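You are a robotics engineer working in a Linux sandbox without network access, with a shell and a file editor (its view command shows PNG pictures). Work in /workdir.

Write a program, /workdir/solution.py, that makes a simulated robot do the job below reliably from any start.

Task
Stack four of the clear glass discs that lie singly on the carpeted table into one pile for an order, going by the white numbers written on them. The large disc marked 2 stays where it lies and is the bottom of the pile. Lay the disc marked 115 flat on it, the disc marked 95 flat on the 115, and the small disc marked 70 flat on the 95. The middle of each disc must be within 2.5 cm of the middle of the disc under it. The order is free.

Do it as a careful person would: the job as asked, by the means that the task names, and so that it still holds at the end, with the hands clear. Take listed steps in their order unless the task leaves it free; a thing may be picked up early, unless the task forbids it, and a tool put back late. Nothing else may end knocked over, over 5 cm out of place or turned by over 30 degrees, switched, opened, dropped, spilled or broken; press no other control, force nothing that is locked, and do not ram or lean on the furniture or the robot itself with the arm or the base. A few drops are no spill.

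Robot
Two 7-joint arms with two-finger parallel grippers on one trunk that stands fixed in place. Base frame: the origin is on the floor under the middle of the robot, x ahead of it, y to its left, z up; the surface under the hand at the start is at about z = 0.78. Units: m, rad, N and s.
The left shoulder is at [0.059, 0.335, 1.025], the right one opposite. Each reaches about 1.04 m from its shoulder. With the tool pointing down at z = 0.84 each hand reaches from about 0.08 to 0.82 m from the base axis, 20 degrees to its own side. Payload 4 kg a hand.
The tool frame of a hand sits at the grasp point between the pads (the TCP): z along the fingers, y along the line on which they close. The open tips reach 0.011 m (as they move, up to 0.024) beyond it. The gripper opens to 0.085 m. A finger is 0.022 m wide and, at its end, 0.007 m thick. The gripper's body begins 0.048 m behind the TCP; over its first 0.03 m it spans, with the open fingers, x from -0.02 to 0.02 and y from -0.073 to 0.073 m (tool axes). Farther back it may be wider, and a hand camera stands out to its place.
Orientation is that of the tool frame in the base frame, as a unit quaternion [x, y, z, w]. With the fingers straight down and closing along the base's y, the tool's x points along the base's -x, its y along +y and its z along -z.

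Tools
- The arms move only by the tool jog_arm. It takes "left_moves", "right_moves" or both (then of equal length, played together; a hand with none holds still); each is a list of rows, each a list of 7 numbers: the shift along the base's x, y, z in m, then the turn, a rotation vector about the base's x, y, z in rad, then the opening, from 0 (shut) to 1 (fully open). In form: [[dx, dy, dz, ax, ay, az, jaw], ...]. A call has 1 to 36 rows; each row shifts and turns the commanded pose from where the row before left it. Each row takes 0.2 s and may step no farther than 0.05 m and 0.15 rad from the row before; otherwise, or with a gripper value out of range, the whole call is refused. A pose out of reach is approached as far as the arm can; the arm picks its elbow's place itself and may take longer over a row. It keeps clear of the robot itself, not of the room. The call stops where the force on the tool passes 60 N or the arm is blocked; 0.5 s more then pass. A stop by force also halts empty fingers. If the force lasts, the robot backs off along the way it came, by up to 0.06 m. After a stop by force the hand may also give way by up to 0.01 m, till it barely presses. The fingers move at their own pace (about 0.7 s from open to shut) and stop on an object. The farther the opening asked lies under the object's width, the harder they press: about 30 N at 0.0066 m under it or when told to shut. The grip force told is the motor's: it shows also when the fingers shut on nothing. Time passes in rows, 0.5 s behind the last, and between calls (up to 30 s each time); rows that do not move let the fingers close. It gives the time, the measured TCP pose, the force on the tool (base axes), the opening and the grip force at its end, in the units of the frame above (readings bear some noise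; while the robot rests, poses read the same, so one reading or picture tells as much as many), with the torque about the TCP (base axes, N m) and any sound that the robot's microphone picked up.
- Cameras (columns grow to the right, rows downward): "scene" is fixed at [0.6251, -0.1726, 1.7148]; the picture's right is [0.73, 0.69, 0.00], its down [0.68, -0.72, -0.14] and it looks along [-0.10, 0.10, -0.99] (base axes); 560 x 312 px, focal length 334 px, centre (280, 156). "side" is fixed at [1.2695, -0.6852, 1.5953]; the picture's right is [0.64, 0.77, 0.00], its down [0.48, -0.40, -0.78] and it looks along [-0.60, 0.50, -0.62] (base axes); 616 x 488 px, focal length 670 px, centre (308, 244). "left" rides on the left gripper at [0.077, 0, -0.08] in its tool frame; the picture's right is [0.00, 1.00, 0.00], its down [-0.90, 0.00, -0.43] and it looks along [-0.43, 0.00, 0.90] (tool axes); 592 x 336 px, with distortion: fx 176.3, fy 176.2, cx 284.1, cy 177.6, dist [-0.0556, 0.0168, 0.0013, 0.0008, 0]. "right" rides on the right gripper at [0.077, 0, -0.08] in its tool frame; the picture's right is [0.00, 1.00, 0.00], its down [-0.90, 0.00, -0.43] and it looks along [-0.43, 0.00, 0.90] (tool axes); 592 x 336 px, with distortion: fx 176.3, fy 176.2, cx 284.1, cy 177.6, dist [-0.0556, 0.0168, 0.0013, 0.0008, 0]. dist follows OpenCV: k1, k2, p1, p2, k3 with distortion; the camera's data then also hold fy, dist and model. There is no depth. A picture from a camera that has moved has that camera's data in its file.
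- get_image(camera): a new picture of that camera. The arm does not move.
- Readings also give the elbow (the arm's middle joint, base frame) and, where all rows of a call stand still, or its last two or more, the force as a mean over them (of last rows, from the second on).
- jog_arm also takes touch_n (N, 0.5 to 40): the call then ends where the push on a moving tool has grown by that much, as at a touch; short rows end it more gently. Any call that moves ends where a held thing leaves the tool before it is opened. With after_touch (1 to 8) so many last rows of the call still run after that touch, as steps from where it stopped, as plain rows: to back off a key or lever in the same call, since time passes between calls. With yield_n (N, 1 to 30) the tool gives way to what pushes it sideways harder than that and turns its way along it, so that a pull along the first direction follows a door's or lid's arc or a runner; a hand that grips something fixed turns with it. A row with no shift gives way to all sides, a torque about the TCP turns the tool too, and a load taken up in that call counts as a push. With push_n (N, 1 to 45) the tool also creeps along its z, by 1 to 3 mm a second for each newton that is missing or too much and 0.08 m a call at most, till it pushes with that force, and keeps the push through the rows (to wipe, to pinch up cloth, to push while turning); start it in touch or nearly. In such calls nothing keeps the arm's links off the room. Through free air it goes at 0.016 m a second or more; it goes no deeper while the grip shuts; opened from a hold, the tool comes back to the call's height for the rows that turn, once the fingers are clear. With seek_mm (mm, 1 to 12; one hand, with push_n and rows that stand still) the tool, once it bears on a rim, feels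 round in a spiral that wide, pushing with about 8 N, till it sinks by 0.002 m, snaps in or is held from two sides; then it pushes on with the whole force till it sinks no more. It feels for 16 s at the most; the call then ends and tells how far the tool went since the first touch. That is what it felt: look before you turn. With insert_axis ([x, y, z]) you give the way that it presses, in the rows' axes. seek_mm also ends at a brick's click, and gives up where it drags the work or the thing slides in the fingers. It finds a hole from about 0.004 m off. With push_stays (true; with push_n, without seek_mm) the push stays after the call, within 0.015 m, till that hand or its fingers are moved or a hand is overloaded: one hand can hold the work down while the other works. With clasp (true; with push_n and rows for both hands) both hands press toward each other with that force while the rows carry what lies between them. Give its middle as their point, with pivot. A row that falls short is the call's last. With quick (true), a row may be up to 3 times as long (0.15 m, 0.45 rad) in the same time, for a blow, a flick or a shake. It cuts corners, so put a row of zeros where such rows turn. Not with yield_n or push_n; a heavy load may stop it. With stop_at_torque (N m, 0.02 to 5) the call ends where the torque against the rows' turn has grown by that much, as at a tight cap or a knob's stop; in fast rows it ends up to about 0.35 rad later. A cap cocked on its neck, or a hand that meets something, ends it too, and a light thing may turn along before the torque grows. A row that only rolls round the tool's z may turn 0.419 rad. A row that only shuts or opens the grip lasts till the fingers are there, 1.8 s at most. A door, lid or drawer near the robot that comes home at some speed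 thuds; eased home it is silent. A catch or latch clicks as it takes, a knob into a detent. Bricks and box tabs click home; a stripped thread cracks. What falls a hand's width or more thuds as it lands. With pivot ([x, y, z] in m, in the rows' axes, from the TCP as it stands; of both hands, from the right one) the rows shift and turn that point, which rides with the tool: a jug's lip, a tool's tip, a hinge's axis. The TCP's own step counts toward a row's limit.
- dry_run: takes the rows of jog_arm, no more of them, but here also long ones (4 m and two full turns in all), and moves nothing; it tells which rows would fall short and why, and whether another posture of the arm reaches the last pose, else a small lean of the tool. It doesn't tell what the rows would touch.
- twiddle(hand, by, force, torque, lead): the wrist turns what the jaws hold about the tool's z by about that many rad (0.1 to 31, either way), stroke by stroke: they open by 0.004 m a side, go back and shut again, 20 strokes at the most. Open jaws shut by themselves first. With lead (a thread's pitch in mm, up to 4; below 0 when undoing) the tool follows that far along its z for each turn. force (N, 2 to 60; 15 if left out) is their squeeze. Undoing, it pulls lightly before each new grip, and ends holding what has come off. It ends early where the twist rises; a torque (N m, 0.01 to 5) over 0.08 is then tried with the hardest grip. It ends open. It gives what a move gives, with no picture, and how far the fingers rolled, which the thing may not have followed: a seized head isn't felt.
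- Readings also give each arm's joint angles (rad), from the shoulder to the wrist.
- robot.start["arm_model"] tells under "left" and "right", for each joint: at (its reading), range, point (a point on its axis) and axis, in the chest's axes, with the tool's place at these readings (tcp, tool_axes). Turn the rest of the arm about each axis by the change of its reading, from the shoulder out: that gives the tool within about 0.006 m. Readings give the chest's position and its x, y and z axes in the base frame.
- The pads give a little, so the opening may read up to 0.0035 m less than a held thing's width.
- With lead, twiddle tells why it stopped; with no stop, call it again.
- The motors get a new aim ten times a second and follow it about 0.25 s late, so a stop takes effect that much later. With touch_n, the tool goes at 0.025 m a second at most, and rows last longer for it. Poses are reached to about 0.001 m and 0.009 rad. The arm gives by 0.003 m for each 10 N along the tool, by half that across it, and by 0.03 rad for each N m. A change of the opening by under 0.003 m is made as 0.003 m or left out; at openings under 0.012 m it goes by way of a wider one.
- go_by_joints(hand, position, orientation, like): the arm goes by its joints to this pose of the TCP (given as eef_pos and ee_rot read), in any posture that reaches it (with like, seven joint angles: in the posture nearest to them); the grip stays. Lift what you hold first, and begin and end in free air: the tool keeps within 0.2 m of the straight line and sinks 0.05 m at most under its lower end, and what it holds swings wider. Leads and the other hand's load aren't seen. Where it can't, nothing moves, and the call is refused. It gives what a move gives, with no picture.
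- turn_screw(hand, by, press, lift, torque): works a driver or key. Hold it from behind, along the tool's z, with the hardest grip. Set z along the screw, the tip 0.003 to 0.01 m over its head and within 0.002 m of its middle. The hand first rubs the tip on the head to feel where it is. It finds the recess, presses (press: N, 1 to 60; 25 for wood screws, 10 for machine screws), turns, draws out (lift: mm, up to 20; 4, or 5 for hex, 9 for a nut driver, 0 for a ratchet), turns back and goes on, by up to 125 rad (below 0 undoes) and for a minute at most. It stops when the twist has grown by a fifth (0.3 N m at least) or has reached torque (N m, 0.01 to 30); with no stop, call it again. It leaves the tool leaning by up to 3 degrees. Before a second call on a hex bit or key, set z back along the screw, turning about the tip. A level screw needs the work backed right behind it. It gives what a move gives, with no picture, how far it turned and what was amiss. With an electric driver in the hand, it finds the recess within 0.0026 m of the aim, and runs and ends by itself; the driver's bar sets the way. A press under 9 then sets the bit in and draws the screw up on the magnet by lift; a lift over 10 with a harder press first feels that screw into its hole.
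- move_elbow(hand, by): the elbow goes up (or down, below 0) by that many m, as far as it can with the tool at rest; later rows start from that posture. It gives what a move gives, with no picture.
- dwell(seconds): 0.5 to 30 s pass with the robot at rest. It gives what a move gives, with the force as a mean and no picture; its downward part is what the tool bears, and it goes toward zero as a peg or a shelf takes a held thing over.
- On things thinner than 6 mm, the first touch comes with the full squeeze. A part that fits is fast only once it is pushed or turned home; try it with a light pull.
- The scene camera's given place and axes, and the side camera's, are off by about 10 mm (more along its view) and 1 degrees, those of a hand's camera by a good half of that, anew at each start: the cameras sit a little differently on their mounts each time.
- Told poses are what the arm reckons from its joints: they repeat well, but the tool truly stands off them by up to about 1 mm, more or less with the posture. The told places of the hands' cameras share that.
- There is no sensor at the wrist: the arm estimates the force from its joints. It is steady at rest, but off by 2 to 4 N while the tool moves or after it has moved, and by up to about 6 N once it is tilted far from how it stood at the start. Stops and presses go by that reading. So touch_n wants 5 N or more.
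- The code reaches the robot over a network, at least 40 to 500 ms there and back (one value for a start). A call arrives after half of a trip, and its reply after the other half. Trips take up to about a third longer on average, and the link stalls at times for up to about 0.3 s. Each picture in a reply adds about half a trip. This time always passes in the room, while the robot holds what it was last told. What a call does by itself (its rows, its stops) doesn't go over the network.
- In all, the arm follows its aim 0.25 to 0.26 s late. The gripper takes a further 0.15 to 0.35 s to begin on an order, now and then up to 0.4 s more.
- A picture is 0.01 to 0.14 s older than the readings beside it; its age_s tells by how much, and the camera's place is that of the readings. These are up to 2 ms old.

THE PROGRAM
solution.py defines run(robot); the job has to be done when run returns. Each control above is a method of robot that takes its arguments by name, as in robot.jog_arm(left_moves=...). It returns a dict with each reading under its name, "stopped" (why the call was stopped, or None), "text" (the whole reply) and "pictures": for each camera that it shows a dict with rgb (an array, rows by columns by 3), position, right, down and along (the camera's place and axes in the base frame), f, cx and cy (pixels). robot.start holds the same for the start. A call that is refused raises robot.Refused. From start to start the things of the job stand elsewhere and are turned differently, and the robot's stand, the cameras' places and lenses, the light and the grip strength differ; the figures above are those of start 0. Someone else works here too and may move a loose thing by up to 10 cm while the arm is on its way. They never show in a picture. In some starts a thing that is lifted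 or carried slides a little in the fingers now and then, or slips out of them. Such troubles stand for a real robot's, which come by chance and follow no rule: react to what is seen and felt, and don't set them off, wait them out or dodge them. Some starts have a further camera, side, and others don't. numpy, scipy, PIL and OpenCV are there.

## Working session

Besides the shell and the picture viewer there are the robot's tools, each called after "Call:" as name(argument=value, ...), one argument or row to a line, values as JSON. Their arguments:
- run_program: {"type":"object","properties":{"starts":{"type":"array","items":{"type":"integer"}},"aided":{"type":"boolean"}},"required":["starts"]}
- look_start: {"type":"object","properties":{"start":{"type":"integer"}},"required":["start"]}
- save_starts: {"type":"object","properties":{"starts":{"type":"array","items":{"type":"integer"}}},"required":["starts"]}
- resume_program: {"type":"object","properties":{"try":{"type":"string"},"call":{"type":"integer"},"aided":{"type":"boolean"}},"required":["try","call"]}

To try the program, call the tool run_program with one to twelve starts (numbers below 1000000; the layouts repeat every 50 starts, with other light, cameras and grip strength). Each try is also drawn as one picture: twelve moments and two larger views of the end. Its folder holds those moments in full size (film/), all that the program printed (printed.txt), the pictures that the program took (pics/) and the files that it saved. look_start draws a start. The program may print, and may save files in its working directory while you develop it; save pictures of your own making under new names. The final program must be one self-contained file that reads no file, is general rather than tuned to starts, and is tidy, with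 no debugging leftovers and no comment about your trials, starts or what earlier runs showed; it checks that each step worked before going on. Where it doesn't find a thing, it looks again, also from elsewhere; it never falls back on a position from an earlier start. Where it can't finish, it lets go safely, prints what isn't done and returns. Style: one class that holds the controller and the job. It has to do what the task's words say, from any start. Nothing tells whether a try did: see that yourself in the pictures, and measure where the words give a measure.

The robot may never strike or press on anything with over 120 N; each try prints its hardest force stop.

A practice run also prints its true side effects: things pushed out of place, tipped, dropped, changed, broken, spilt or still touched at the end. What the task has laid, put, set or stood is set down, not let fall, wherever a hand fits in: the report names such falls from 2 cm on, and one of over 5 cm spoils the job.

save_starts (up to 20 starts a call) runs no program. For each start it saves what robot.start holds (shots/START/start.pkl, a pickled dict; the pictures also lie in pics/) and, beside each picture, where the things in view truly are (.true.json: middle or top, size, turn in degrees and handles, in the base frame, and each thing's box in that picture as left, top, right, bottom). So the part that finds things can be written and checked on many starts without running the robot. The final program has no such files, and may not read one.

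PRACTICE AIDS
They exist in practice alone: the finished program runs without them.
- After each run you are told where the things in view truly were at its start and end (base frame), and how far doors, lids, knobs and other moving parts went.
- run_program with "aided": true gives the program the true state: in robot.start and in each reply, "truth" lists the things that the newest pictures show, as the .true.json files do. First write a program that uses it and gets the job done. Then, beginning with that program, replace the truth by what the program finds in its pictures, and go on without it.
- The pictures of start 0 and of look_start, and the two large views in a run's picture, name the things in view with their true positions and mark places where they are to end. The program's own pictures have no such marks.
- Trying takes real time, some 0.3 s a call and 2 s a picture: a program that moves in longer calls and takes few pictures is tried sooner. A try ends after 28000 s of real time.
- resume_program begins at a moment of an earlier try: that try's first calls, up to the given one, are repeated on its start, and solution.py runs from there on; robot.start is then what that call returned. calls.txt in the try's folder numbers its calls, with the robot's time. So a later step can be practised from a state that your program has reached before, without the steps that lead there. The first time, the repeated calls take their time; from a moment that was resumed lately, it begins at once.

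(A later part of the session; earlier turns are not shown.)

View /workdir/v/a.png

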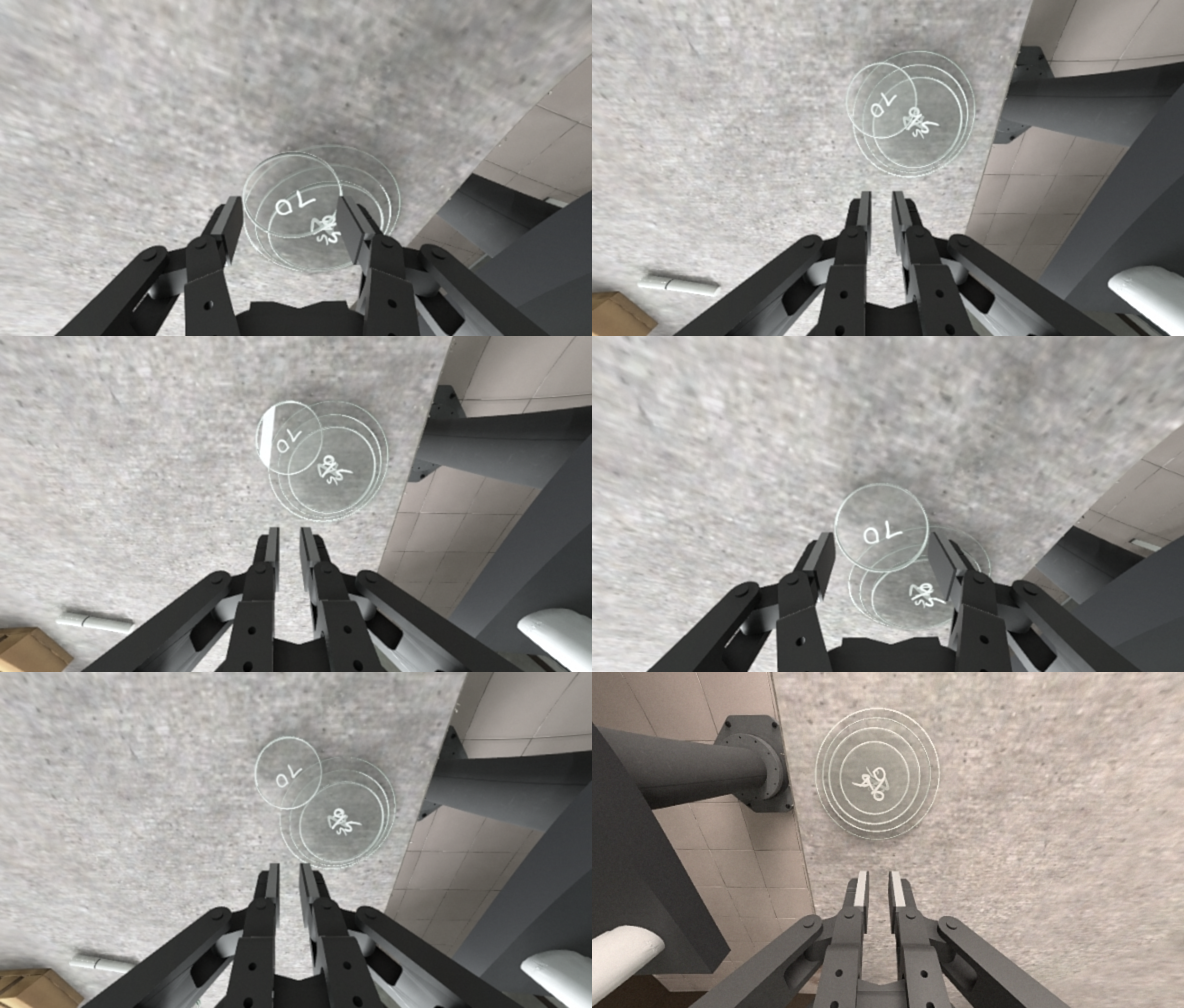

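```bash
cd /workdir && cat final.py
```

```text
"""Stack four clear glass discs into one pile, going by the numbers written on them.

The hand cameras are calibrated against the carpet and then find each disc by its rim and number.
A disc that lies out of reach is slid nearer with a fingertip. The wide discs are clasped at the
rim between both hands, the small one is taken by one gripper. Each action is chosen from a fresh
look at all discs, so a disc that was moved or has slipped is simply dealt with again.
"""
import itertools

import cv2
import numpy as np
from scipy.optimize import least_squares
from scipy.spatial.transform import Rotation

# The discs from the bottom of the pile up. Lengths are in m unless stated.
PILE = ("2", "115", "95", "70")
RADIUS = {"2": 0.068, "115": 0.0575, "95": 0.0475, "70": 0.035}
THICKNESS = 0.005
CENTRED = 0.018
MAX_ACTIONS = 40

# Pen strokes of the written numbers, in mm about the middle of the disc.
STROKES = {
    "2": [[(-6.5, 7.7), (0, 10.3), (5.5, 11.5), (5.5, 9), (0, -1), (-5, -11), (0, -8), (3, -7.3),
           (6.5, -8.5)]],
    "115": [[(-15.5, 2.7), (-12, 5.8), (-11.5, 0), (-10.3, -5.5)],
            [(-5.7, 2.5), (-2, 5.8), (-1.4, 0), (-0.3, -5.5)],
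            [(15.7, 5.5), (11, 4.5), (7, 2.7), (5.3, 0.2), (9.5, -0.5), (11.5, -2.3), (10, -3.8),
             (7.7, -4.2)]],
    "95": [[(-6.5, 11), (-8.5, 14), (-11.5, 14.8), (-15, 13.3), (-16.2, 10.3), (-15, 7.5),
            (-12, 6.8), (-7, 8.5)],
           [(-3.7, 11.7), (-6, 6), (-7, 0), (-7.6, -6.7)],
           [(18, 12.3), (12, 10.8), (6, 8.3), (3, 4.7), (9, 3.7), (12, 1), (10.5, -0.8),
            (6.3, -1.2)]],
    "70": [[(-14.5, 6), (-9, 5.5), (-3.3, 6), (-5.7, 0), (-6.8, -5.3)],
           [(4.7, 6.5), (9, 6.7), (12, 4.7), (13, 1.3), (11, -3), (7.3, -4.7), (4.3, -2.7),
            (3.2, 1), (4.7, 6.5)]],
}

# The table and the part of it that is searched.
TABLE = 0.78
AREA = np.array([(0.25, -0.6), (1.05, 0.6)])
TRAVEL_HEIGHT = TABLE + 0.09

# The robot.
SIDE = {"left": 1, "right": -1}
UP = np.array([0.0, 0.0, 1.0])
WRIST_TO_TCP = 0.3095
EASY_REACH, FULL_REACH = 0.70, 0.727
NARROW, WIDE = 0.014, 0.085
FINGER_WIDTH, FINGER_THICKNESS = 0.022, 0.007

# The clasp between both hands: each touches the rim with the edges of its two fingers.
CLASP_LEAN = 0.035
CLASP_GAP = 0.006
CLASP_FORCE = 12.0
CARRY_CLEARANCE = 0.012


class DiscStacker:
    """Controller and job: motion, sight, planning, handling, and the loop that ties them."""

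    def __init__(self, robot):
        self.robot = robot
        self.reading = robot.start
        chest = np.array(robot.start["chest position"])
        self.shoulder = {hand: chest + robot.start["arm_model"][hand]["point"][1] for hand in SIDE}
        self.opening = {hand: NARROW for hand in SIDE}
        self.mount = {hand: np.zeros(6) for hand in SIDE}
        self.glyphs = {name: self.draw_glyphs(name) for name in PILE}
        self.at = {}
        self.identified = set()
        self.table_edge = None

    # ------------------------------------------------------------------ motion

    def position(self, hand):
        return np.array(self.reading[f"{hand}_eef_pos"])

    def rotation(self, hand):
        return Rotation.from_quat(self.reading[f"{hand}_ee_rot"])

    def force(self, hand):
        return np.array(self.reading[f"{hand}_force"])

    @staticmethod
    def facing(hand, turn=0.0, lean=0.0):
        """Fingers down and camera outward, turned about the vertical, tips leaning inward."""
        return Rotation.from_euler("ZY", [turn - SIDE[hand] * np.pi / 2, np.pi - lean])

    @staticmethod
    def finger_corners(opening):
        """The corners of both fingertips in the tool frame; they swing out as the jaws shut."""
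        length = np.sqrt(0.057 ** 2 - (opening / 2 - 0.005) ** 2) - 0.032
        across = (opening / 2, opening / 2 + FINGER_THICKNESS)
        return np.array([(sx * FINGER_WIDTH / 2, sy * y, length)
                         for sx in (1, -1) for sy in (1, -1) for y in across])

    def fingertip(self, rotation, opening):
        """From the TCP to the middle of the lowest part of the fingers."""
        corners = rotation.apply(self.finger_corners(opening))
        lowest = corners[:, 2].min()
        return np.append(corners[corners[:, 2] < lowest + 0.002, :2].mean(0), lowest)

    def tip_height(self, hand):
        tip = self.fingertip(self.rotation(hand), self.reading[f"{hand}_opening"])
        return self.position(hand)[2] + tip[2] - TABLE

    def arm_span(self, hand, position, rotation):
        """Shoulder-to-wrist distance, and how far the last joint is from the end of its turn."""
        arm = position - WRIST_TO_TCP * rotation.apply(UP) - self.shoulder[hand]
        back = rotation.apply([-1, 0, 0])
        twist = np.arctan2(arm[..., 1], arm[..., 0]) - np.arctan2(back[1], back[0])
        return np.linalg.norm(arm, axis=-1), SIDE[hand] * twist % (2 * np.pi)

    def lean_to_reach(self, hand, pivots, offset, rotation):
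        """The least lean about the pivots that brings the TCP, at an offset, within reach."""
        far = max(pivots, key=lambda pivot: np.linalg.norm(pivot - self.shoulder[hand]))
        axis = np.cross(far - self.shoulder[hand], UP)
        for angle in np.radians(np.arange(0, 47, 2)):
            lean = Rotation.from_rotvec(axis / np.linalg.norm(axis) * angle)
            span = self.arm_span(hand, np.array(pivots) + lean.apply(offset), lean * rotation)[0]
            if span.max() < EASY_REACH:
                break
        return lean

    def shift(self, shifts, turns=None, step=0.04, rest=0, **options):
        """Shift and turn the hands together in a straight line. False if it was cut short."""
        motion = {hand: np.r_[shift, turns[hand] if turns else np.zeros(3)]
                  for hand, shift in shifts.items()}
        count = max(max(np.linalg.norm(m[:3]) / step, np.linalg.norm(m[3:]) / 0.1, 1)
                    for m in motion.values())
        count = int(np.ceil(count - 1e-6))
        shares = [1 / count] * count + [0.0] * rest
        for first in range(0, len(shares), 36):
            rows = {f"{hand}_moves": [[*(m * share).tolist(), self.opening[hand] / WIDE]
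                                      for share in shares[first:first + 36]]
                    for hand, m in motion.items()}
            self.reading = self.robot.jog_arm(**rows, **options)
            if self.reading["stopped"]:
                return False
        return True

    def set_jaws(self, hands, opening):
        self.opening.update({hand: opening for hand in hands})
        self.shift({hand: np.zeros(3) for hand in hands}, rest=5)

    def is_at(self, hand, pose):
        return (np.linalg.norm(pose[0] - self.position(hand)) < 0.004
                and (pose[1] * self.rotation(hand).inv()).magnitude() < 0.03)

    def move(self, poses, **options):
        """Take the hands straight to their (position, rotation). True if they got there."""
        shifts = {hand: pose[0] - self.position(hand) for hand, pose in poses.items()}
        turns = {hand: (pose[1] * self.rotation(hand).inv()).as_rotvec()
                 for hand, pose in poses.items()}
        return (self.shift(shifts, turns, **options)
                and all(self.is_at(hand, pose) for hand, pose in poses.items()))

    def swing(self, hand, position, rotation):
        """Go by the joints into the elbow-up posture, with room for the wrist to turn."""
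        arm = position - WRIST_TO_TCP * rotation.apply(UP) - self.shoulder[hand]
        twist = self.arm_span(hand, position, rotation)[1]
        like = [-SIDE[hand] * np.arctan2(arm[1], arm[0]), 0.8, 0, 1.4, 0, 0.95, twist - np.pi]
        self.reading = self.robot.go_by_joints(
            hand=hand, position=position.tolist(), orientation=rotation.as_quat().tolist(),
            like=[float(angle) for angle in like])

    def parked(self, hand):
        return np.array([0.52, SIDE[hand] * 0.31, TABLE + 0.16]), self.facing(hand)

    def rise(self):
        low = {hand: UP * (TRAVEL_HEIGHT - self.position(hand)[2]) for hand in SIDE
               if self.position(hand)[2] < TRAVEL_HEIGHT - 0.015}
        if low:
            self.shift(low, step=0.02)

    def travel(self, poses):
        """Go through free air to the poses; a hand without one keeps out of the way."""
        self.rise()
        poses = {hand: poses.get(hand) or self.parked(hand) for hand in SIDE}
        if self.move(poses) or self.move(poses):
            return True
        self.move({hand: self.parked(hand) for hand in SIDE})
        for hand in SIDE:
            self.swing(hand, *self.parked(hand))
        return self.move(poses) or self.move(poses)

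    def feel_down(self, hands, lowest):
        """Lower each hand by millimetres until it stalls and presses with a few newtons.

        False if a fingertip gets below the given height over the table without that.
        """
        trail = {hand: [self.position(hand)[2]] for hand in hands}
        while True:
            free = [hand for hand, z in trail.items() if len(z) < 4 or z[-4] - z[-1] > 0.001]
            if not free:
                return True
            if any(self.tip_height(hand) < lowest for hand in free):
                return False
            self.shift({hand: -0.001 * UP for hand in free})
            for hand in free:
                trail[hand].append(self.position(hand)[2])

    def come_down(self, poses, above):
        """Travel over the poses and descend to the given height above them."""
        return (self.travel({hand: (np.append(p[:2], TRAVEL_HEIGHT), r)
                             for hand, (p, r) in poses.items()})
                and self.move({hand: (p + (above + 0.015) * UP, r)
                               for hand, (p, r) in poses.items()}, step=0.015)
                and self.move({hand: (p + above * UP, r)
                               for hand, (p, r) in poses.items()}, step=0.004))

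    # ------------------------------------------------------------------ cameras

    def photo(self, hand):
        """A picture of a hand's camera, with its thin bright lines and its unobstructed part."""
        self.reading = self.robot.dwell(seconds=0.5)
        picture = self.robot.get_image(camera=hand)["pictures"][hand]
        gray = np.log(picture["rgb"].astype(np.float32).mean(2) + 12)
        detail = cv2.GaussianBlur(gray, (0, 0), 0.6) - cv2.GaussianBlur(gray, (0, 0), 1.8)
        grain = np.sqrt(cv2.GaussianBlur(np.minimum(detail ** 2, 0.003), (0, 0), 14))
        view = {
            "hand": hand, "gray": gray, "lines": np.clip(detail / (grain + 0.002), -1.5, 3.0),
            "origin": np.array(picture["position"], float),
            "axes": np.array([picture["right"], picture["down"], picture["along"]], float),
            "focal": np.array([picture["f"], picture.get("fy", picture["f"])]),
            "centre": np.array([picture["cx"], picture["cy"]]),
            "dist": picture.get("dist", np.zeros(5)),
        }
        half = self.reading[f"{hand}_opening"] / 2
        outline = [(0.013, half + 0.012, 0.028), (0.016, half + 0.035, -0.01),
                   (0.02, 0.075, -0.05), (0.02, 0.075, -0.075), (-0.03, 0, -0.05)]
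        gripper = self.rotation(hand).apply([(x, s * y, z) for x, y, z in outline for s in (1, -1)])
        pixels = self.project(view, gripper + self.position(hand), np.zeros(6))[0]
        free = np.zeros(gray.shape, np.uint8)
        free[2:-2, 2:-2] = 1
        hidden = cv2.fillConvexPoly(np.zeros_like(free), cv2.convexHull(np.int32(pixels)), 1)
        view["free"] = free & (1 - cv2.dilate(hidden, np.ones((13, 13), np.uint8)))
        return view

    def camera(self, view, mount=None):
        """Place and axes of a view's camera, corrected for how it sits on its mount."""
        mount = self.mount[view["hand"]] if mount is None else mount
        return (view["origin"] + mount[3:] @ view["axes"],
                Rotation.from_rotvec(mount[:3]).as_matrix() @ view["axes"])

    def project(self, view, points, mount=None):
        """Pixels and camera coordinates of points in the base frame."""
        origin, axes = self.camera(view, mount)
        local = (points - origin) @ axes.T
        depth = np.maximum(local[..., 2], 1e-3)
        x, y = (np.clip(local[..., k] / depth, -4, 4) for k in (0, 1))
        k1, k2, p1, p2, k3 = view["dist"]
        r2 = x * x + y * y
        radial = 1 + r2 * (k1 + r2 * (k2 + r2 * k3))
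        bent = np.stack([x * radial + 2 * p1 * x * y + p2 * (r2 + 2 * x * x),
                         y * radial + 2 * p2 * x * y + p1 * (r2 + 2 * y * y)], -1)
        return bent * view["focal"] + view["centre"], local

    def sample(self, view, layer, points, coarsest=0.003):
        """A layer of the view at a 2-D array of points, and which of them it shows well."""
        pixels, local = self.project(view, points)
        pixels = pixels.astype(np.float32)
        ray = self.camera(view)[0] - points
        pixel_size = np.sqrt(np.maximum(local[..., 2], 0) ** 3 / ray[..., 2]) / view["focal"][0]
        seen = ((cv2.remap(view["free"], pixels, None, cv2.INTER_NEAREST) > 0)
                & (local[..., 2] > 0.02) & (pixel_size < coarsest)
                & (np.hypot(ray[..., 0], ray[..., 1]) < 1.6 * ray[..., 2]))
        values = cv2.remap(view[layer], pixels, None, cv2.INTER_CUBIC,
                           borderMode=cv2.BORDER_REPLICATE)
        return values, seen

    @staticmethod
    def grid(low, high, z, cell):
        x, y = np.meshgrid(np.arange(low[0], high[0], cell), np.arange(low[1], high[1], cell),
                           indexing="ij")
        return np.stack([x, y, np.full_like(x, z)], -1)

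    def look(self, spot, hand=None):
        """Photograph a spot on the table from as nearly straight above as the arm can."""
        hand = hand or ("left" if spot[1] > 0 else "right")
        pivot, rotation = np.append(spot, TABLE), self.facing(hand)
        offset = rotation.apply([-0.062, 0, -0.125])
        lean = self.lean_to_reach(hand, [pivot], offset, rotation)
        self.travel({hand: (pivot + lean.apply(offset), lean * rotation)})
        return self.photo(hand)

    def match_carpet(self, views, search):
        """For pairs of views, the rays along which both see the same patches of carpet."""
        cell, half = 0.0015, 14
        ground, wide = self.grid(*AREA, TABLE, cell), half + search
        maps = []
        for view in views:
            image, seen = self.sample(view, "gray", ground, 0.0024)
            image = cv2.GaussianBlur(image, (0, 0), 0.8) - cv2.GaussianBlur(image, (0, 0), 4)
            whole = cv2.erode(np.uint8(seen), np.ones((33, 33), np.uint8), borderValue=0)
            maps.append((view, np.clip(image, -0.08, 0.08), whole[wide:-wide:20, wide:-wide:20]))
        pairs = []
        for (a, map_a, whole_a), (b, map_b, whole_b) in itertools.combinations(maps, 2):
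            in_a, in_b = [], []
            for i, j in np.argwhere(whole_a & whole_b) * 20 + wide:
                score = cv2.matchTemplate(map_b[i - wide:i + wide + 1, j - wide:j + wide + 1],
< truncated lines 305-438 >
...ook(np.array([x + shift, y * (1 + 2 * shift)])) for x, y in spots]

    def survey(self):
        """Turn the hands to face each other, calibrate their cameras and find all discs."""
        self.set_jaws(SIDE, NARROW)
        self.rise()
        views = []
        for turn, hand in itertools.product((np.pi, np.pi / 2, 0), SIDE):
            self.swing(hand, np.array([0.62, SIDE[hand] * 0.22, TABLE + 0.16]),
                       self.facing(hand, -SIDE[hand] * turn))
            views.append(self.photo(hand))
        for shift in (0.0, 0.07, -0.07):
            views += self.sweep(shift)
            if self.calibrate(views):
                break
        else:
            raise RuntimeError("the cameras could not be calibrated on the carpet")
        for name in reversed(PILE):
            self.search(name, views)
        self.table_edge = min(self.at[name][0] - RADIUS[name] for name in PILE)

    def search(self, name, views=None):
        """Search the whole area for a disc, with new views if the given ones don't show it."""
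        for shift in (0.0, 0.07, -0.07):
            views = views or self.sweep(shift)
            for middle, on_rim, _ in self.find_rims(views, name, *AREA, 4)[:3]:
                if on_rim > 0.4 and self.inspect(name, middle[:2]):
                    return
            views = None
        raise RuntimeError(f"disc {name} was not found")

    def inspect(self, name, spot, view=None):
        """Look for a disc near a spot, from several places if need be, and note where it lies."""
        for aside in ((0, 0), (0.04, 0), (-0.04, 0), (0, 0.08), (0, -0.08), (0.1, 0), (-0.1, 0)):
            for _ in range(2):
                view = view or self.look(spot + aside)
                middle, on_rim, in_view = self.find_rims([view], name, spot - 0.12, spot + 0.12, 2)[0]
                moved = np.linalg.norm(middle[:2] - spot) > 0.025
                if on_rim > 0.6 and in_view > 0.6 and not moved and (
                        name in self.identified or self.read_number(view, middle) == name):
                    self.at[name] = middle[:2]
                    self.identified.add(name)
                    return view
                view = None
                if on_rim < 0.6 or not moved:
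                    break
                spot = middle[:2]
        return None

    def refresh(self):
        """Look at every disc anew: the loose ones, the pile, and last the one that is next."""
        count = self.stacked()
        view = before = None
        for name in PILE[:count:-1] + PILE[:count + 1]:
            shared = view if before and self.apart(name, before) < 0.03 else None
            view, before = self.inspect(name, self.at[name], shared), name
            if view is None:
                self.search(name)

    # ------------------------------------------------------------------ planning

    def apart(self, name, other):
        return np.linalg.norm(self.at[name] - self.at[other])

    def stacked(self):
        """How many discs, from the bottom up, lie as they should."""
        count = 1
        while count < len(PILE) and self.apart(PILE[count], PILE[count - 1]) < CENTRED:
            count += 1
        return count

    def clearance(self, name, points):
        """Distance from points to the nearest disc other than this one."""
        return np.min([np.linalg.norm(points - self.at[other], axis=-1) - RADIUS[other]
                       for other in PILE if other != name], axis=0)

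    def grips(self, name):
        """Ways to take a disc, as the hands' open poses from the point of the table under it."""
        radius = RADIUS[name]
        for turn in np.radians([0, 10, -10, 20, -20]):
            if 2 * radius < WIDE - 0.01:
                for hand in SIDE:
                    rotation = self.facing(hand, turn)
                    yield WIDE, {hand: (-self.fingertip(rotation, WIDE), rotation)}
            else:
                poses = {}
                for hand in SIDE:
                    rotation = self.facing(hand, turn, CLASP_LEAN)
                    out = self.clasp_span(name) / 2 + CLASP_GAP
                    offset = self.facing(hand, turn).apply([out, 0, 0])
                    poses[hand] = offset - self.fingertip(rotation, NARROW)[2] * UP, rotation
                yield NARROW, poses

    def clasp_span(self, name):
        """Distance between both TCPs when all four fingers touch the rim."""
        edge = FINGER_WIDTH / 2 + self.finger_corners(NARROW)[0, 2] * CLASP_LEAN
        return 2 * (np.sqrt(RADIUS[name] ** 2 - (NARROW / 2) ** 2) + edge)

    def arm_slack(self, poses, spots):
        """How much reach and wrist turn the arms have to spare for a grip at these spots."""
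        points = np.insert(spots, 2, TABLE, axis=-1)
        slack = []
        for hand, (offset, rotation) in poses.items():
            span, twist = self.arm_span(hand, points + offset, rotation)
            slack += [FULL_REACH - span, 0.1 * (np.where(twist < 5, twist, 0) - 0.35)]
        return np.min(slack, axis=0)

    def drop_spot(self, name, poses):
        """The middle of the disc that this one goes on, or the nearest spot within reach."""
        spots = self.at[PILE[PILE.index(name) - 1]] - np.outer(np.arange(0, 0.04, 0.004), (1, 0))
        within = self.arm_slack(poses, spots) > 0
        return spots[within][0] if within.any() else None

    def grip_slack(self, name, grip, spots):
        """The room to spare, in m, for taking the disc with a grip at these spots."""
        opening, poses = grip
        drop = self.drop_spot(name, poses)
        if drop is None:
            return np.full(len(spots), -1.0)
        slack = [self.arm_slack(poses, spots) - 0.01, self.clearance(name, spots) - RADIUS[name]]
        for offset, rotation in poses.values():
            for corner in offset + rotation.apply(self.finger_corners(opening)):
                slack.append(self.clearance(name, spots + corner[:2]) - 0.005)
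        return np.min(slack, axis=0)

    def can_slide(self, name, starts, ends):
        """Whether straight slides keep clear of the other discs, or lead away from them."""
        starts, ends = np.broadcast_arrays(starts, ends)
        length = np.linalg.norm(ends - starts, axis=-1)
        first = self.clearance(name, starts)
        clear = np.ones(length.shape, bool)
        for share in np.linspace(0.05, 1, 20):
            needed = np.minimum(RADIUS[name] + 0.012, first + 0.5 * share * length)
            clear &= self.clearance(name, starts + share * (ends - starts)) >= needed
        return clear

    def plan_slide(self, name):
        """Where to slide a disc next on its way to a spot at which it can be taken."""
        here = self.at[name]
        low = (self.table_edge + 0.03, self.at[PILE[0]][1] - 0.3)
        field = self.grid(low, self.at[PILE[0]] + 0.3, 0, 0.005)[..., :2]
        spots, stops = field.reshape(-1, 2), field[::5, ::5].reshape(-1, 2)
        slack = np.max([self.grip_slack(name, grip, spots) for grip in self.grips(name)], axis=0)
        cost = (-6 * np.minimum(slack, 0.025) + 0.5 * np.linalg.norm(spots - self.at[PILE[0]], axis=1)
                + 3 * np.maximum(self.table_edge + RADIUS[name] - spots[:, 0], 0))
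        spots, cost = spots[slack > 0.003], cost[slack > 0.003]
        direct = np.where(self.can_slide(name, here, spots),
                          cost + np.linalg.norm(spots - here, axis=1), np.inf)
        if np.isfinite(direct).any():
            return spots[direct.argmin()]
        stops = stops[self.can_slide(name, here, stops)]
        best = np.argsort(cost)[:300]
        spots, cost = spots[best, None], cost[best, None]
        detour = np.where(self.can_slide(name, stops, spots), cost + np.linalg.norm(stops - here, axis=1)
                          + np.linalg.norm(spots - stops, axis=2), np.inf)
        if not np.isfinite(detour).any():
            raise RuntimeError(f"disc {name} can't be brought to where the hands can take it")
        return stops[detour.min(0).argmin()]

    # ------------------------------------------------------------------ handling

    def slide(self, name, goal):
        """Press lightly on a disc with the fingertips and draw it toward the goal."""
        way = goal - self.at[name]
        length = np.linalg.norm(way)
        ahead = np.append(way / length, 0)
        length = min(length, 0.16)
        start = np.append(self.at[name], TABLE + THICKNESS) + 0.4 * RADIUS[name] * ahead
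        ends = [start, start + length * ahead]
        hand = "left" if ends[0][1] + ends[1][1] > 0 else "right"
        rotation = self.lean_to_reach(hand, ends, 0.025 * UP, self.facing(hand)) * self.facing(hand)
        overlaps = self.clearance(name, self.at[name]) < RADIUS[name]
        above = 0.006 + overlaps * PILE.index(name) * THICKNESS
        if (self.come_down({hand: (start - self.fingertip(rotation, NARROW), rotation)}, above)
                and self.feel_down([hand], 0.0005)):
            count = int(np.ceil(length / 0.02))
            sunk = -0.001
            for _ in range(count):
                height = self.position(hand)[2]
                if not self.shift({hand: ahead * length / count + sunk * UP}, step=0.005):
                    break
                sunk = self.position(hand)[2] - height
                self.at[name] = self.at[name] + ahead[:2] * length / count
        self.shift({hand: 0.015 * UP}, step=0.005)
        self.rise()

    def middle(self, hands):
        return np.mean([self.position(hand)[:2] for hand in hands], axis=0)

    def clasp_line(self):
        """Distance between both TCPs, and the level direction from the right one to the left."""
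        line = (self.position("left") - self.position("right")) * (1, 1, 0)
        return np.linalg.norm(line), line / np.linalg.norm(line)

    def spread(self, by, rise=0.0):
        across = self.clasp_line()[1]
        self.shift({hand: SIDE[hand] * by * across + rise * UP for hand in SIDE}, step=0.002)

    def clasp(self, name):
        """Bring both hands to the rim and press them on it."""
        def squeeze():
            return (self.force("left") - self.force("right")) @ self.clasp_line()[1] / 2

        unloaded = squeeze()
        self.spread((self.clasp_span(name) - 0.008 - self.clasp_line()[0]) / 2)
        for _ in range(5):
            if squeeze() - unloaded > CLASP_FORCE or not self.holds(name, list(SIDE)):
                break
            self.spread(-0.001)

    def holds(self, name, hands):
        if len(hands) == 2:
            return abs(self.clasp_line()[0] - self.clasp_span(name)) < 0.004
        return abs(self.reading[f"{hands[0]}_opening"] - 2 * RADIUS[name]) < 0.004

    def let_go(self, hands):
        if len(hands) == 2:
            self.spread(0.013, rise=0.006)
        else:
            self.set_jaws(hands, WIDE)
        self.shift({hand: 0.015 * UP for hand in hands}, step=0.005)
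        self.rise()
        self.opening.update({hand: NARROW for hand in hands})

    def carry(self, name, grip):
        """Take a disc from the carpet and lay it on the pile."""
        opening, poses = grip
        hands = list(poses)
        self.opening.update({hand: opening for hand in hands})
        spot = np.append(self.at[name], TABLE)
        beside = (self.come_down({hand: (spot + offset, rotation)
                                  for hand, (offset, rotation) in poses.items()}, 0.008)
                  and self.feel_down(hands, -0.005)
                  and all(self.tip_height(hand) < THICKNESS / 2 for hand in hands))
        if not beside:
            self.rise()
            self.opening.update({hand: NARROW for hand in hands})
            return
        if len(hands) == 2:
            self.shift({hand: 0.0015 * UP for hand in hands})
            self.clasp(name)
        else:
            swing_out = (self.finger_corners(2 * RADIUS[name]) - self.finger_corners(opening))[0, 2]
            self.shift({hands[0]: (swing_out + 0.001) * UP})
            self.set_jaws(hands, 2 * RADIUS[name] - 0.007)
        try:
            self.bring_over(name, hands, self.drop_spot(name, poses))
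        finally:
            if self.holds(name, hands):
                self.feel_down(hands, -0.005)
                self.shift({hand: 0.001 * UP for hand in hands})
            self.let_go(hands)

    def bring_over(self, name, hands, drop):
        """Lift the disc, keep it level and bring it to just above the pile while it stays held."""
        base = {hand: self.position(hand)[2] + PILE.index(name) * THICKNESS for hand in hands}
        legs = int(np.linalg.norm(drop - self.at[name]) / 0.05) + 1
        start = self.middle(hands)
        route = [(start + (drop - start) * leg / legs, CARRY_CLEARANCE) for leg in range(legs + 1)]
        for spot, clearance in route[:1] + route + [(drop, 0.005)]:
            shifts = {hand: np.append(spot - self.middle(hands),
                                      base[hand] + clearance - self.position(hand)[2])
                      for hand in hands}
            if not self.holds(name, hands) or not self.shift(shifts, step=0.006):
                break
        self.at[name] = self.middle(hands)

    # ------------------------------------------------------------------ the job

    def act(self):
        """Do the one thing that the discs, as just seen, call for."""
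        count = self.stacked()
        name, under = PILE[count], PILE[count - 1]
        for later in PILE[:count:-1]:
            if any(self.apart(later, piled) < RADIUS[later] + RADIUS[piled] for piled in PILE[:count]):
                return self.slide(later, self.plan_slide(later))
        if self.apart(name, under) < RADIUS[under] - 0.005:
            return self.slide(name, self.at[under])
        slack, grip = max(((min(self.grip_slack(name, grip, self.at[name][None])[0], 0.025), grip)
                           for grip in self.grips(name)), key=lambda choice: choice[0])
        if slack > 0:
            return self.carry(name, grip)
        return self.slide(name, self.plan_slide(name))

    def run(self):
        try:
            self.survey()
            for _ in range(MAX_ACTIONS):
                self.act()
                self.refresh()
                if self.stacked() == len(PILE):
                    break
            else:
                raise RuntimeError("too many tries")
            print("Stacked; mm off the disc below:", ", ".join(
                f"{name}: {1000 * self.apart(name, under):.0f}" for under, name in zip(PILE, PILE[1:])))
        except (RuntimeError, self.robot.Refused) as trouble:
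            left = PILE[self.stacked():] if len(self.at) == len(PILE) else PILE[1:]
            print(f"Not finished: {trouble}. Not known to lie on the pile: {', '.join(left) or 'none'}.")
        self.rise()
        self.move({hand: self.parked(hand) for hand in SIDE})


def run(robot):
    DiscStacker(robot).run()
```

```bash
cd /workdir && cat solution.py && cat dev/wrap.py && cat dev/summ.py && ls runs | tail -20
```

```text
import sys; sys.path.insert(0,'/workdir/dev')
from wrap import *
def run(robot): Dev(robot).go()
import sys, time, pickle, importlib, traceback
sys.path.insert(0,'/workdir')
import numpy as np
import final; importlib.reload(final)
from final import *
np.set_printoptions(linewidth=220,suppress=True,precision=4)
SZ={'2':136,'115':115,'95':95,'70':70}
class Proxy:
    def __init__(s,r,gi): s.r=r; s.get_image=gi
    def __getattr__(s,k): return getattr(s.r,k)
class Dev(DiscStacker):
    def __init__(s,robot):
        s.f=open('log.txt','w'); s.views=[]; s.truth={}; s.acts=[]
        super().__init__(robot)
        gi=robot.get_image
        def get_image(**k):
            s.img=gi(**k); return s.img
        s.robot=Proxy(robot,get_image)
    def log(s,*a):
        print(f"[{s.reading['time_s']:.1f}]",*a,file=s.f,flush=True)
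    def tr(s):
        for t in s.img.get('truth') or []:
            if 'size' in t and 'disc' in t['name']:
                for k,v in SZ.items():
                    if round(t['size'][0]*1000)==v:
                        s.truth[k]=t
        return s.truth
    def shift(s,shifts,turns=None,step=0.04,rest=0,**o):
        ok=super().shift(shifts,turns,step,rest,**o)
        txt=s.reading['text']
        extra=[l for l in txt.split('\n') if any(k in l for k in('short','reach','sound','left the','slip'))]
        s.log('  mv',*[f"{h[0]} d{np.round(np.array(shifts[h])*1000,1)} p{s.position(h)} F{s.force(h)} o{s.reading[h+'_opening']}" for h in shifts],s.reading['stopped'] or '',extra or '')
        return ok
    def swing(s,hand,p,r):
        super().swing(hand,p,r); s.log('SWING',hand,s.position(hand),s.reading[hand+'_joint angles'],s.reading['stopped'])
    def travel(s,poses):
        ok=super().travel(poses); s.log('travel',ok,*[s.reading[h+'_joint angles'] for h in SIDE]); return ok
    def photo(s,hand):
        v=super().photo(hand); s.tr()
        s.views.append(dict({k:x for k,x in v.items() if k not in('gray','lines')},rgb=s.img['pictures'][hand]['rgb'],truth=dict(s.truth),t=s.reading['time_s'],at=dict(s.at)))
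        return v
    def calibrate(s,views):
        t=time.process_time();ok=super().calibrate(views); s.log('CAL',ok,getattr(s,'cal_stats',None),s.mount['left']*1000,s.mount['right']*1000,round(time.process_time()-t,1)); return ok
    def find_rims(s,views,name,low,high,count):
        t=time.process_time();r=super().find_rims(views,name,low,high,count)
        e=(r[0][0]-s.truth[name]['centre'])*1000 if name in s.truth else None
        s.log('RIM',name,'view',len(s.views)-1,'n',len(views),r[0][0],'hit %.2f cov %.2f'%r[0][1:],'err',None if e is None else np.round(e,1),'others',[round(float(x[1]),2) for x in r[1:] if np.linalg.norm(x[0][:2]-r[0][0][:2])>0.005],round(time.process_time()-t,1))
        return r
    def read_number(s,view,middle):
        n=super().read_number(view,middle); s.log('NUM',n,{k:round(float(v),2) for k,v in getattr(s,'last_scores',{}).items()}); return n
    def slide(s,name,goal):
        s.log('SLIDE',name,s.at[name],goal); s.acts.append('s'+name); super().slide(name,goal)
    def carry(s,name,grip):
        s.log('CARRY',name,s.at[name],{h:p[0] for h,p in grip[1].items()}); s.acts.append('c'+name); super().carry(name,grip)
    def feel_down(s,hands,lowest):
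        ok=super().feel_down(hands,lowest); s.log('FELT',ok,[round(s.tip_height(h)*1000,1) for h in hands]); return ok
    def bring_over(s,name,hands,drop):
        if len(hands)==2: s.log('SPAN',round((s.clasp_line()[0]-s.clasp_span(name))*1000,1))
        super().bring_over(name,hands,drop)
        if 'truth' in s.robot.start:
            s.photo(hands[0]); s.log('HELD',s.holds(name,hands),s.truth.get(name),'drop',drop)
        if len(hands)==2: s.log('SPAN',round((s.clasp_line()[0]-s.clasp_span(name))*1000,1))
    def go(s):
        try: s.run()
        except Exception: traceback.print_exc()
        print(' '.join(s.acts),'t',s.reading['time_s'],'pics',len(s.views))
        pickle.dump(dict(views=s.views,mount=s.mount),open('views.pkl','wb'))
import sys,re,glob,ast,numpy as np
for d in sorted(sum([glob.glob(a) for a in sys.argv[1:]],[]),key=lambda d:(d[:8],int(d.split('start')[1]))):
    L=open(d+'/log.txt').read().replace('np.float64','').split('\n')
    hit=[];cov=[];err=[];num=[];cal='';sl=[];ca=[];sp=[];tilt=[];odd=[];q=[];mode=None;sw=0;F=0;ms=[];oth=[]
    for l in L:
        if ' CAL ' in l: cal+=' '+l.split()[2]+' %d %.2f %.2f'%ast.literal_eval(re.search(r'\(.*?\)',l).group())
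        if ' RIM ' in l:
            m=re.search(r'RIM (\d+) view (\d+) n (\d+) .* hit (\S+) cov (\S+) err (\[.*?\]|None) others (\[.*?\])',l)
            if m[3]=='1':
                hit.append(float(m[4]));cov.append(float(m[5]))
                if m[6]!='None': err.append(np.hypot(*map(float,m[6][1:-1].split()[:2])))
            else: ms.append(float(m[4]))
        if ' NUM ' in l:
            s=sorted(ast.literal_eval(l[l.index('{'):]).values());num.append((s[-1],s[-2]))
        if ' SLIDE ' in l: mode='s'
        if ' CARRY ' in l: mode='c'
        if ' FELT ' in l:
            v=re.findall(r'-?\d+\.\d',l.split('FELT')[1]); (sl if mode=='s' else ca).append(('' if 'True' in l else '!')+'/'.join(v))
        if ' SPAN ' in l: sp.append(l.split()[-1])
        if ' HELD ' in l: tilt.append(('' if 'HELD True' in l else '!')+re.search(r"'tilt': (\d+)",l)[1])
        if ' SWING ' in l: sw+=1
        if 'travel' in l:
            q+=[ast.literal_eval(x) for x in re.findall(r'\[[^\[]*?,.*?\]',l)]
            if 'False' in l: odd.append(l[:30])
        if ' mv ' in l:
            F=max([F]+[np.linalg.norm(list(map(float,x.split()))) for x in re.findall(r'F\[(.*?)\]',l)])
            t=re.sub(r'.* o0\.\d+','',l).strip()
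            if t: odd.append(l.split()[0]+t[:150])
    q=np.array(q)
    print(d[5:],'cal',cal,'| multi %.2f hit %.2f cov %.2f err %.1f'%(min(ms),min(hit),min(cov),max(err or[0])),'num %.2f/%.2f'%(min(n[0] for n in num),max(n[1] for n in num)),'| sw',sw,'q3 %.2f q7 %.2f F %.0f'%(np.abs(q[:,2]).max(),q[:,6].min(),F))
    print('     slide',*sl,'| carry',*ca,'| span',*sp,'| tilt',*tilt,*odd[:6])
007_start9
008_start0
009_start0
010_start19
011_start69
012_start1
012_start11
012_start21
012_start25
012_start29
012_start4
013_start119
014_start10
014_start2
014_start3
014_start5
014_start6
014_start7
014_start8
014_start9
```

```bash
cd /workdir && sed -n 296,442p final.py
```

```text
            image = cv2.GaussianBlur(image, (0, 0), 0.8) - cv2.GaussianBlur(image, (0, 0), 4)
            whole = cv2.erode(np.uint8(seen), np.ones((33, 33), np.uint8), borderValue=0)
            maps.append((view, np.clip(image, -0.08, 0.08), whole[wide:-wide:20, wide:-wide:20]))
        pairs = []
        for (a, map_a, whole_a), (b, map_b, whole_b) in itertools.combinations(maps, 2):
            in_a, in_b = [], []
            for i, j in np.argwhere(whole_a & whole_b) * 20 + wide:
                score = cv2.matchTemplate(map_b[i - wide:i + wide + 1, j - wide:j + wide + 1],
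                                          map_a[i - half:i + half + 1, j - half:j + half + 1],
                                          cv2.TM_CCOEFF_NORMED)
                u, v = np.unravel_index(score.argmax(), score.shape)
                if score[u, v] > 0.5 and 0 < u < 2 * search and 0 < v < 2 * search:
                    du, dv = ((s[0] - s[2]) / (2 * (s[0] + s[2] - 2 * s[1]) - 1e-9)
                              for s in (score[u - 1:u + 2, v], score[u, v - 1:v + 2]))
                    in_a.append(ground[i, j])
                    in_b.append(ground[i, j] + cell * np.array([u + du - search, v + dv - search, 0]))
            if len(in_a) >= 4:
                pairs.append([(view, self.project(view, np.array(points))[1])
                              for view, points in ((a, in_a), (b, in_b))])
        return pairs

    def calibrate(self, views):
        """Find the cameras' mounts that make all views agree on the carpet. True if they do."""
        def misfit(mounts, pairs):
            def on_table(view, rays):
                origin, axes = self.camera(view, mounts[:6] if view["hand"] == "left" else mounts[6:])
                rays = rays @ axes
                return origin[:2] + rays[:, :2] * (TABLE - origin[2]) / rays[:, 2:]
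            apart = [(on_table(*a) - on_table(*b)).ravel() / 0.0007 for a, b in pairs]
            return np.concatenate([mounts / np.repeat([0.02, 0.01, 0.02, 0.01], 3)] + apart)

        for search, losses in ((18, ("soft_l1", "cauchy")), (4, ("cauchy",))):
            pairs = self.match_carpet(views, search)
            mounts = np.r_[self.mount["left"], self.mount["right"]]
            for loss in losses:
                mounts = least_squares(misfit, mounts, loss=loss, x_scale=0.005, max_nfev=30,
                                       args=(pairs,)).x
            self.mount = {"left": mounts[:6], "right": mounts[6:]}
        errors = np.linalg.norm(misfit(mounts, pairs)[12:].reshape(-1, 2), axis=1)
        self.cal_stats = (len(errors), float(np.median(errors)) * 0.7, float((errors < 2).mean()))
        return (errors < 2).sum() > max(100, len(errors) / 2)

    # ------------------------------------------------------------------ finding the discs

    def rim_guesses(self, views, radius, low, high, z, count):
        """Middles of the rings of this radius that stand out most at height z."""
        cell = 0.001
        plane = self.grid(low - radius, high + radius, z, cell)
        total, shown = np.zeros((2, *plane.shape[:2]), np.float32)
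        for view in views:
            lines, seen = self.sample(view, "lines", plane)
            total += lines * seen
            shown += seen
        size = int(radius / cell) + 6
        off_rim = np.hypot(*np.mgrid[-size:size + 1, -size:size + 1]) - radius / cell
        ring, halo = (np.exp(-0.5 * (off_rim / width) ** 2) for width in (0.9, 2.5))
        ring, halo = np.float32(ring / ring.sum()), np.float32(halo / halo.sum())
        score = cv2.filter2D(total / np.sqrt(np.maximum(shown, 1)), -1, ring - halo,
                             borderType=cv2.BORDER_CONSTANT)
        share = cv2.filter2D(np.float32(shown > 0), -1, ring, borderType=cv2.BORDER_CONSTANT)
        score *= (share > 0.3) / np.sqrt(np.maximum(share, 0.3))
        guesses = []
        for _ in range(count):
            i, j = np.unravel_index(score.argmax(), score.shape)
            guesses.append(plane[i, j])
            score[max(i - 12, 0):i + 13, max(j - 12, 0):j + 13] = -1
        return guesses

    def fit_rim(self, views, radius, guess):
        """Fit a rim, slightly oval if it leans, to the brightest line near the guess.

        Gives its middle, the share of the sightings that lie on it and the share of it in view.
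        """
        sectors, offsets = 72, np.linspace(-0.004, 0.004, 33)
        angles = (np.arange(sectors * 6) + 0.5) * 2 * np.pi / (sectors * 6)
        outward = np.stack([np.cos(angles), np.sin(angles), 0 * angles], -1)
        middles = outward.reshape(sectors, 6, 3).mean(1)

        def off_rim(rim, origins, rays):
            x, y = (origins[:, :2] + rays[:, :2] * (rim[2] - origins[:, 2:]) / rays[:, 2:] - rim[:2]).T
            angle = 2 * np.arctan2(y, x)
            return np.hypot(x, y) - radius - rim[3] * np.cos(angle) - rim[4] * np.sin(angle)

        def misfit(rim, origins, rays):
            return np.r_[off_rim(rim, origins, rays) / 0.0005, (rim[2] - guess[2]) / 0.002,
                         rim[3:] / 0.0005]

        rim = np.r_[guess, 0, 0]
        for _ in range(3):
            origins, rays, in_view = [], [], np.zeros(sectors, bool)
            for view in views:
                band = rim[:3] + outward[:, None] * (radius + offsets)[:, None]
                lines, seen = self.sample(view, "lines", band)
                seen = seen.reshape(sectors, -1).all(1)
                peaks = offsets[lines.reshape(sectors, 6, -1).mean(1).argmax(1)]
                origin = self.camera(view)[0]
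                origins += [origin] * seen.sum()
                rays += list((rim[:3] + middles * (radius + peaks)[:, None] - origin)[seen])
                in_view |= seen
            if len(rays) < 20:
                return guess, 0.0, 0.0
            sightings = np.array(origins), np.array(rays)
            rim = least_squares(misfit, rim, loss="cauchy", x_scale=0.001, args=sightings).x
        return rim[:3], np.mean(np.abs(off_rim(rim, *sightings)) < 0.0008), in_view.mean()

    def find_rims(self, views, name, low, high, count):
        """Rims of this disc's size, at any height it may lie at, the most convincing first."""
        radius = RADIUS[name] - 0.0006
        levels = range(PILE.index(name) + 1) if name in self.identified else [0]
        rims = [self.fit_rim(views, radius, guess) for level in levels
                for guess in self.rim_guesses(views, radius, low, high,
                                              TABLE + (level + 0.66) * THICKNESS, count)]
        return sorted(rims, key=lambda rim: (0.3 - rim[1]) * np.sqrt(rim[2]))

    @staticmethod
    def draw_glyphs(name):
        """The number as written, 2 pixels to the mm, turned in steps of 5 degrees."""
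        glyphs = []
        for angle in np.radians(np.arange(0, 360, 5)):
            turn = np.array([[np.sin(angle), np.cos(angle)], [np.cos(angle), -np.sin(angle)]])
            strokes = [np.int32((np.array(stroke) @ turn * 2 + 48) * 16) for stroke in STROKES[name]]
            ink = cv2.polylines(np.zeros((97, 97), np.uint8), strokes, False, 255, 4, cv2.LINE_AA, 4)
            glyphs.append(cv2.GaussianBlur(np.float32(ink), (0, 0), 1.5)
                          - cv2.GaussianBlur(np.float32(ink), (0, 0), 8))
        return glyphs

    def read_number(self, view, middle):
        """The number written about this middle, or None if none can be made out."""
        face = self.grid(middle - 0.027, middle + 0.0272, middle[2] + THICKNESS / 3, 0.0005)
        image = self.sample(view, "gray", face)[0]
        image = cv2.GaussianBlur(image, (0, 0), 1) - cv2.GaussianBlur(image, (0, 0), 8)
        score = {name: max(cv2.matchTemplate(image, glyph, cv2.TM_CCOEFF_NORMED).max()
                           for glyph in glyphs) for name, glyphs in self.glyphs.items()}
        self.last_scores = score
        best = max(score, key=score.get)
        return best if score[best] > 0.4 else None

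    def sweep(self, shift=0.0):
        """Views of the whole working area."""
        spots = [(0.5, 0.2), (0.78, 0.2), (0.78, 0.05), (0.5, 0.05),
                 (0.5, -0.1), (0.78, -0.1), (0.78, -0.3), (0.5, -0.3)]
        return [self.look(np.array([x + shift, y * (1 + 2 * shift)])) for x, y in spots]

    def survey(self):
        """Turn the hands to face each other, calibrate their cameras and find all discs."""
        self.set_jaws(SIDE, NARROW)
        self.rise()
```

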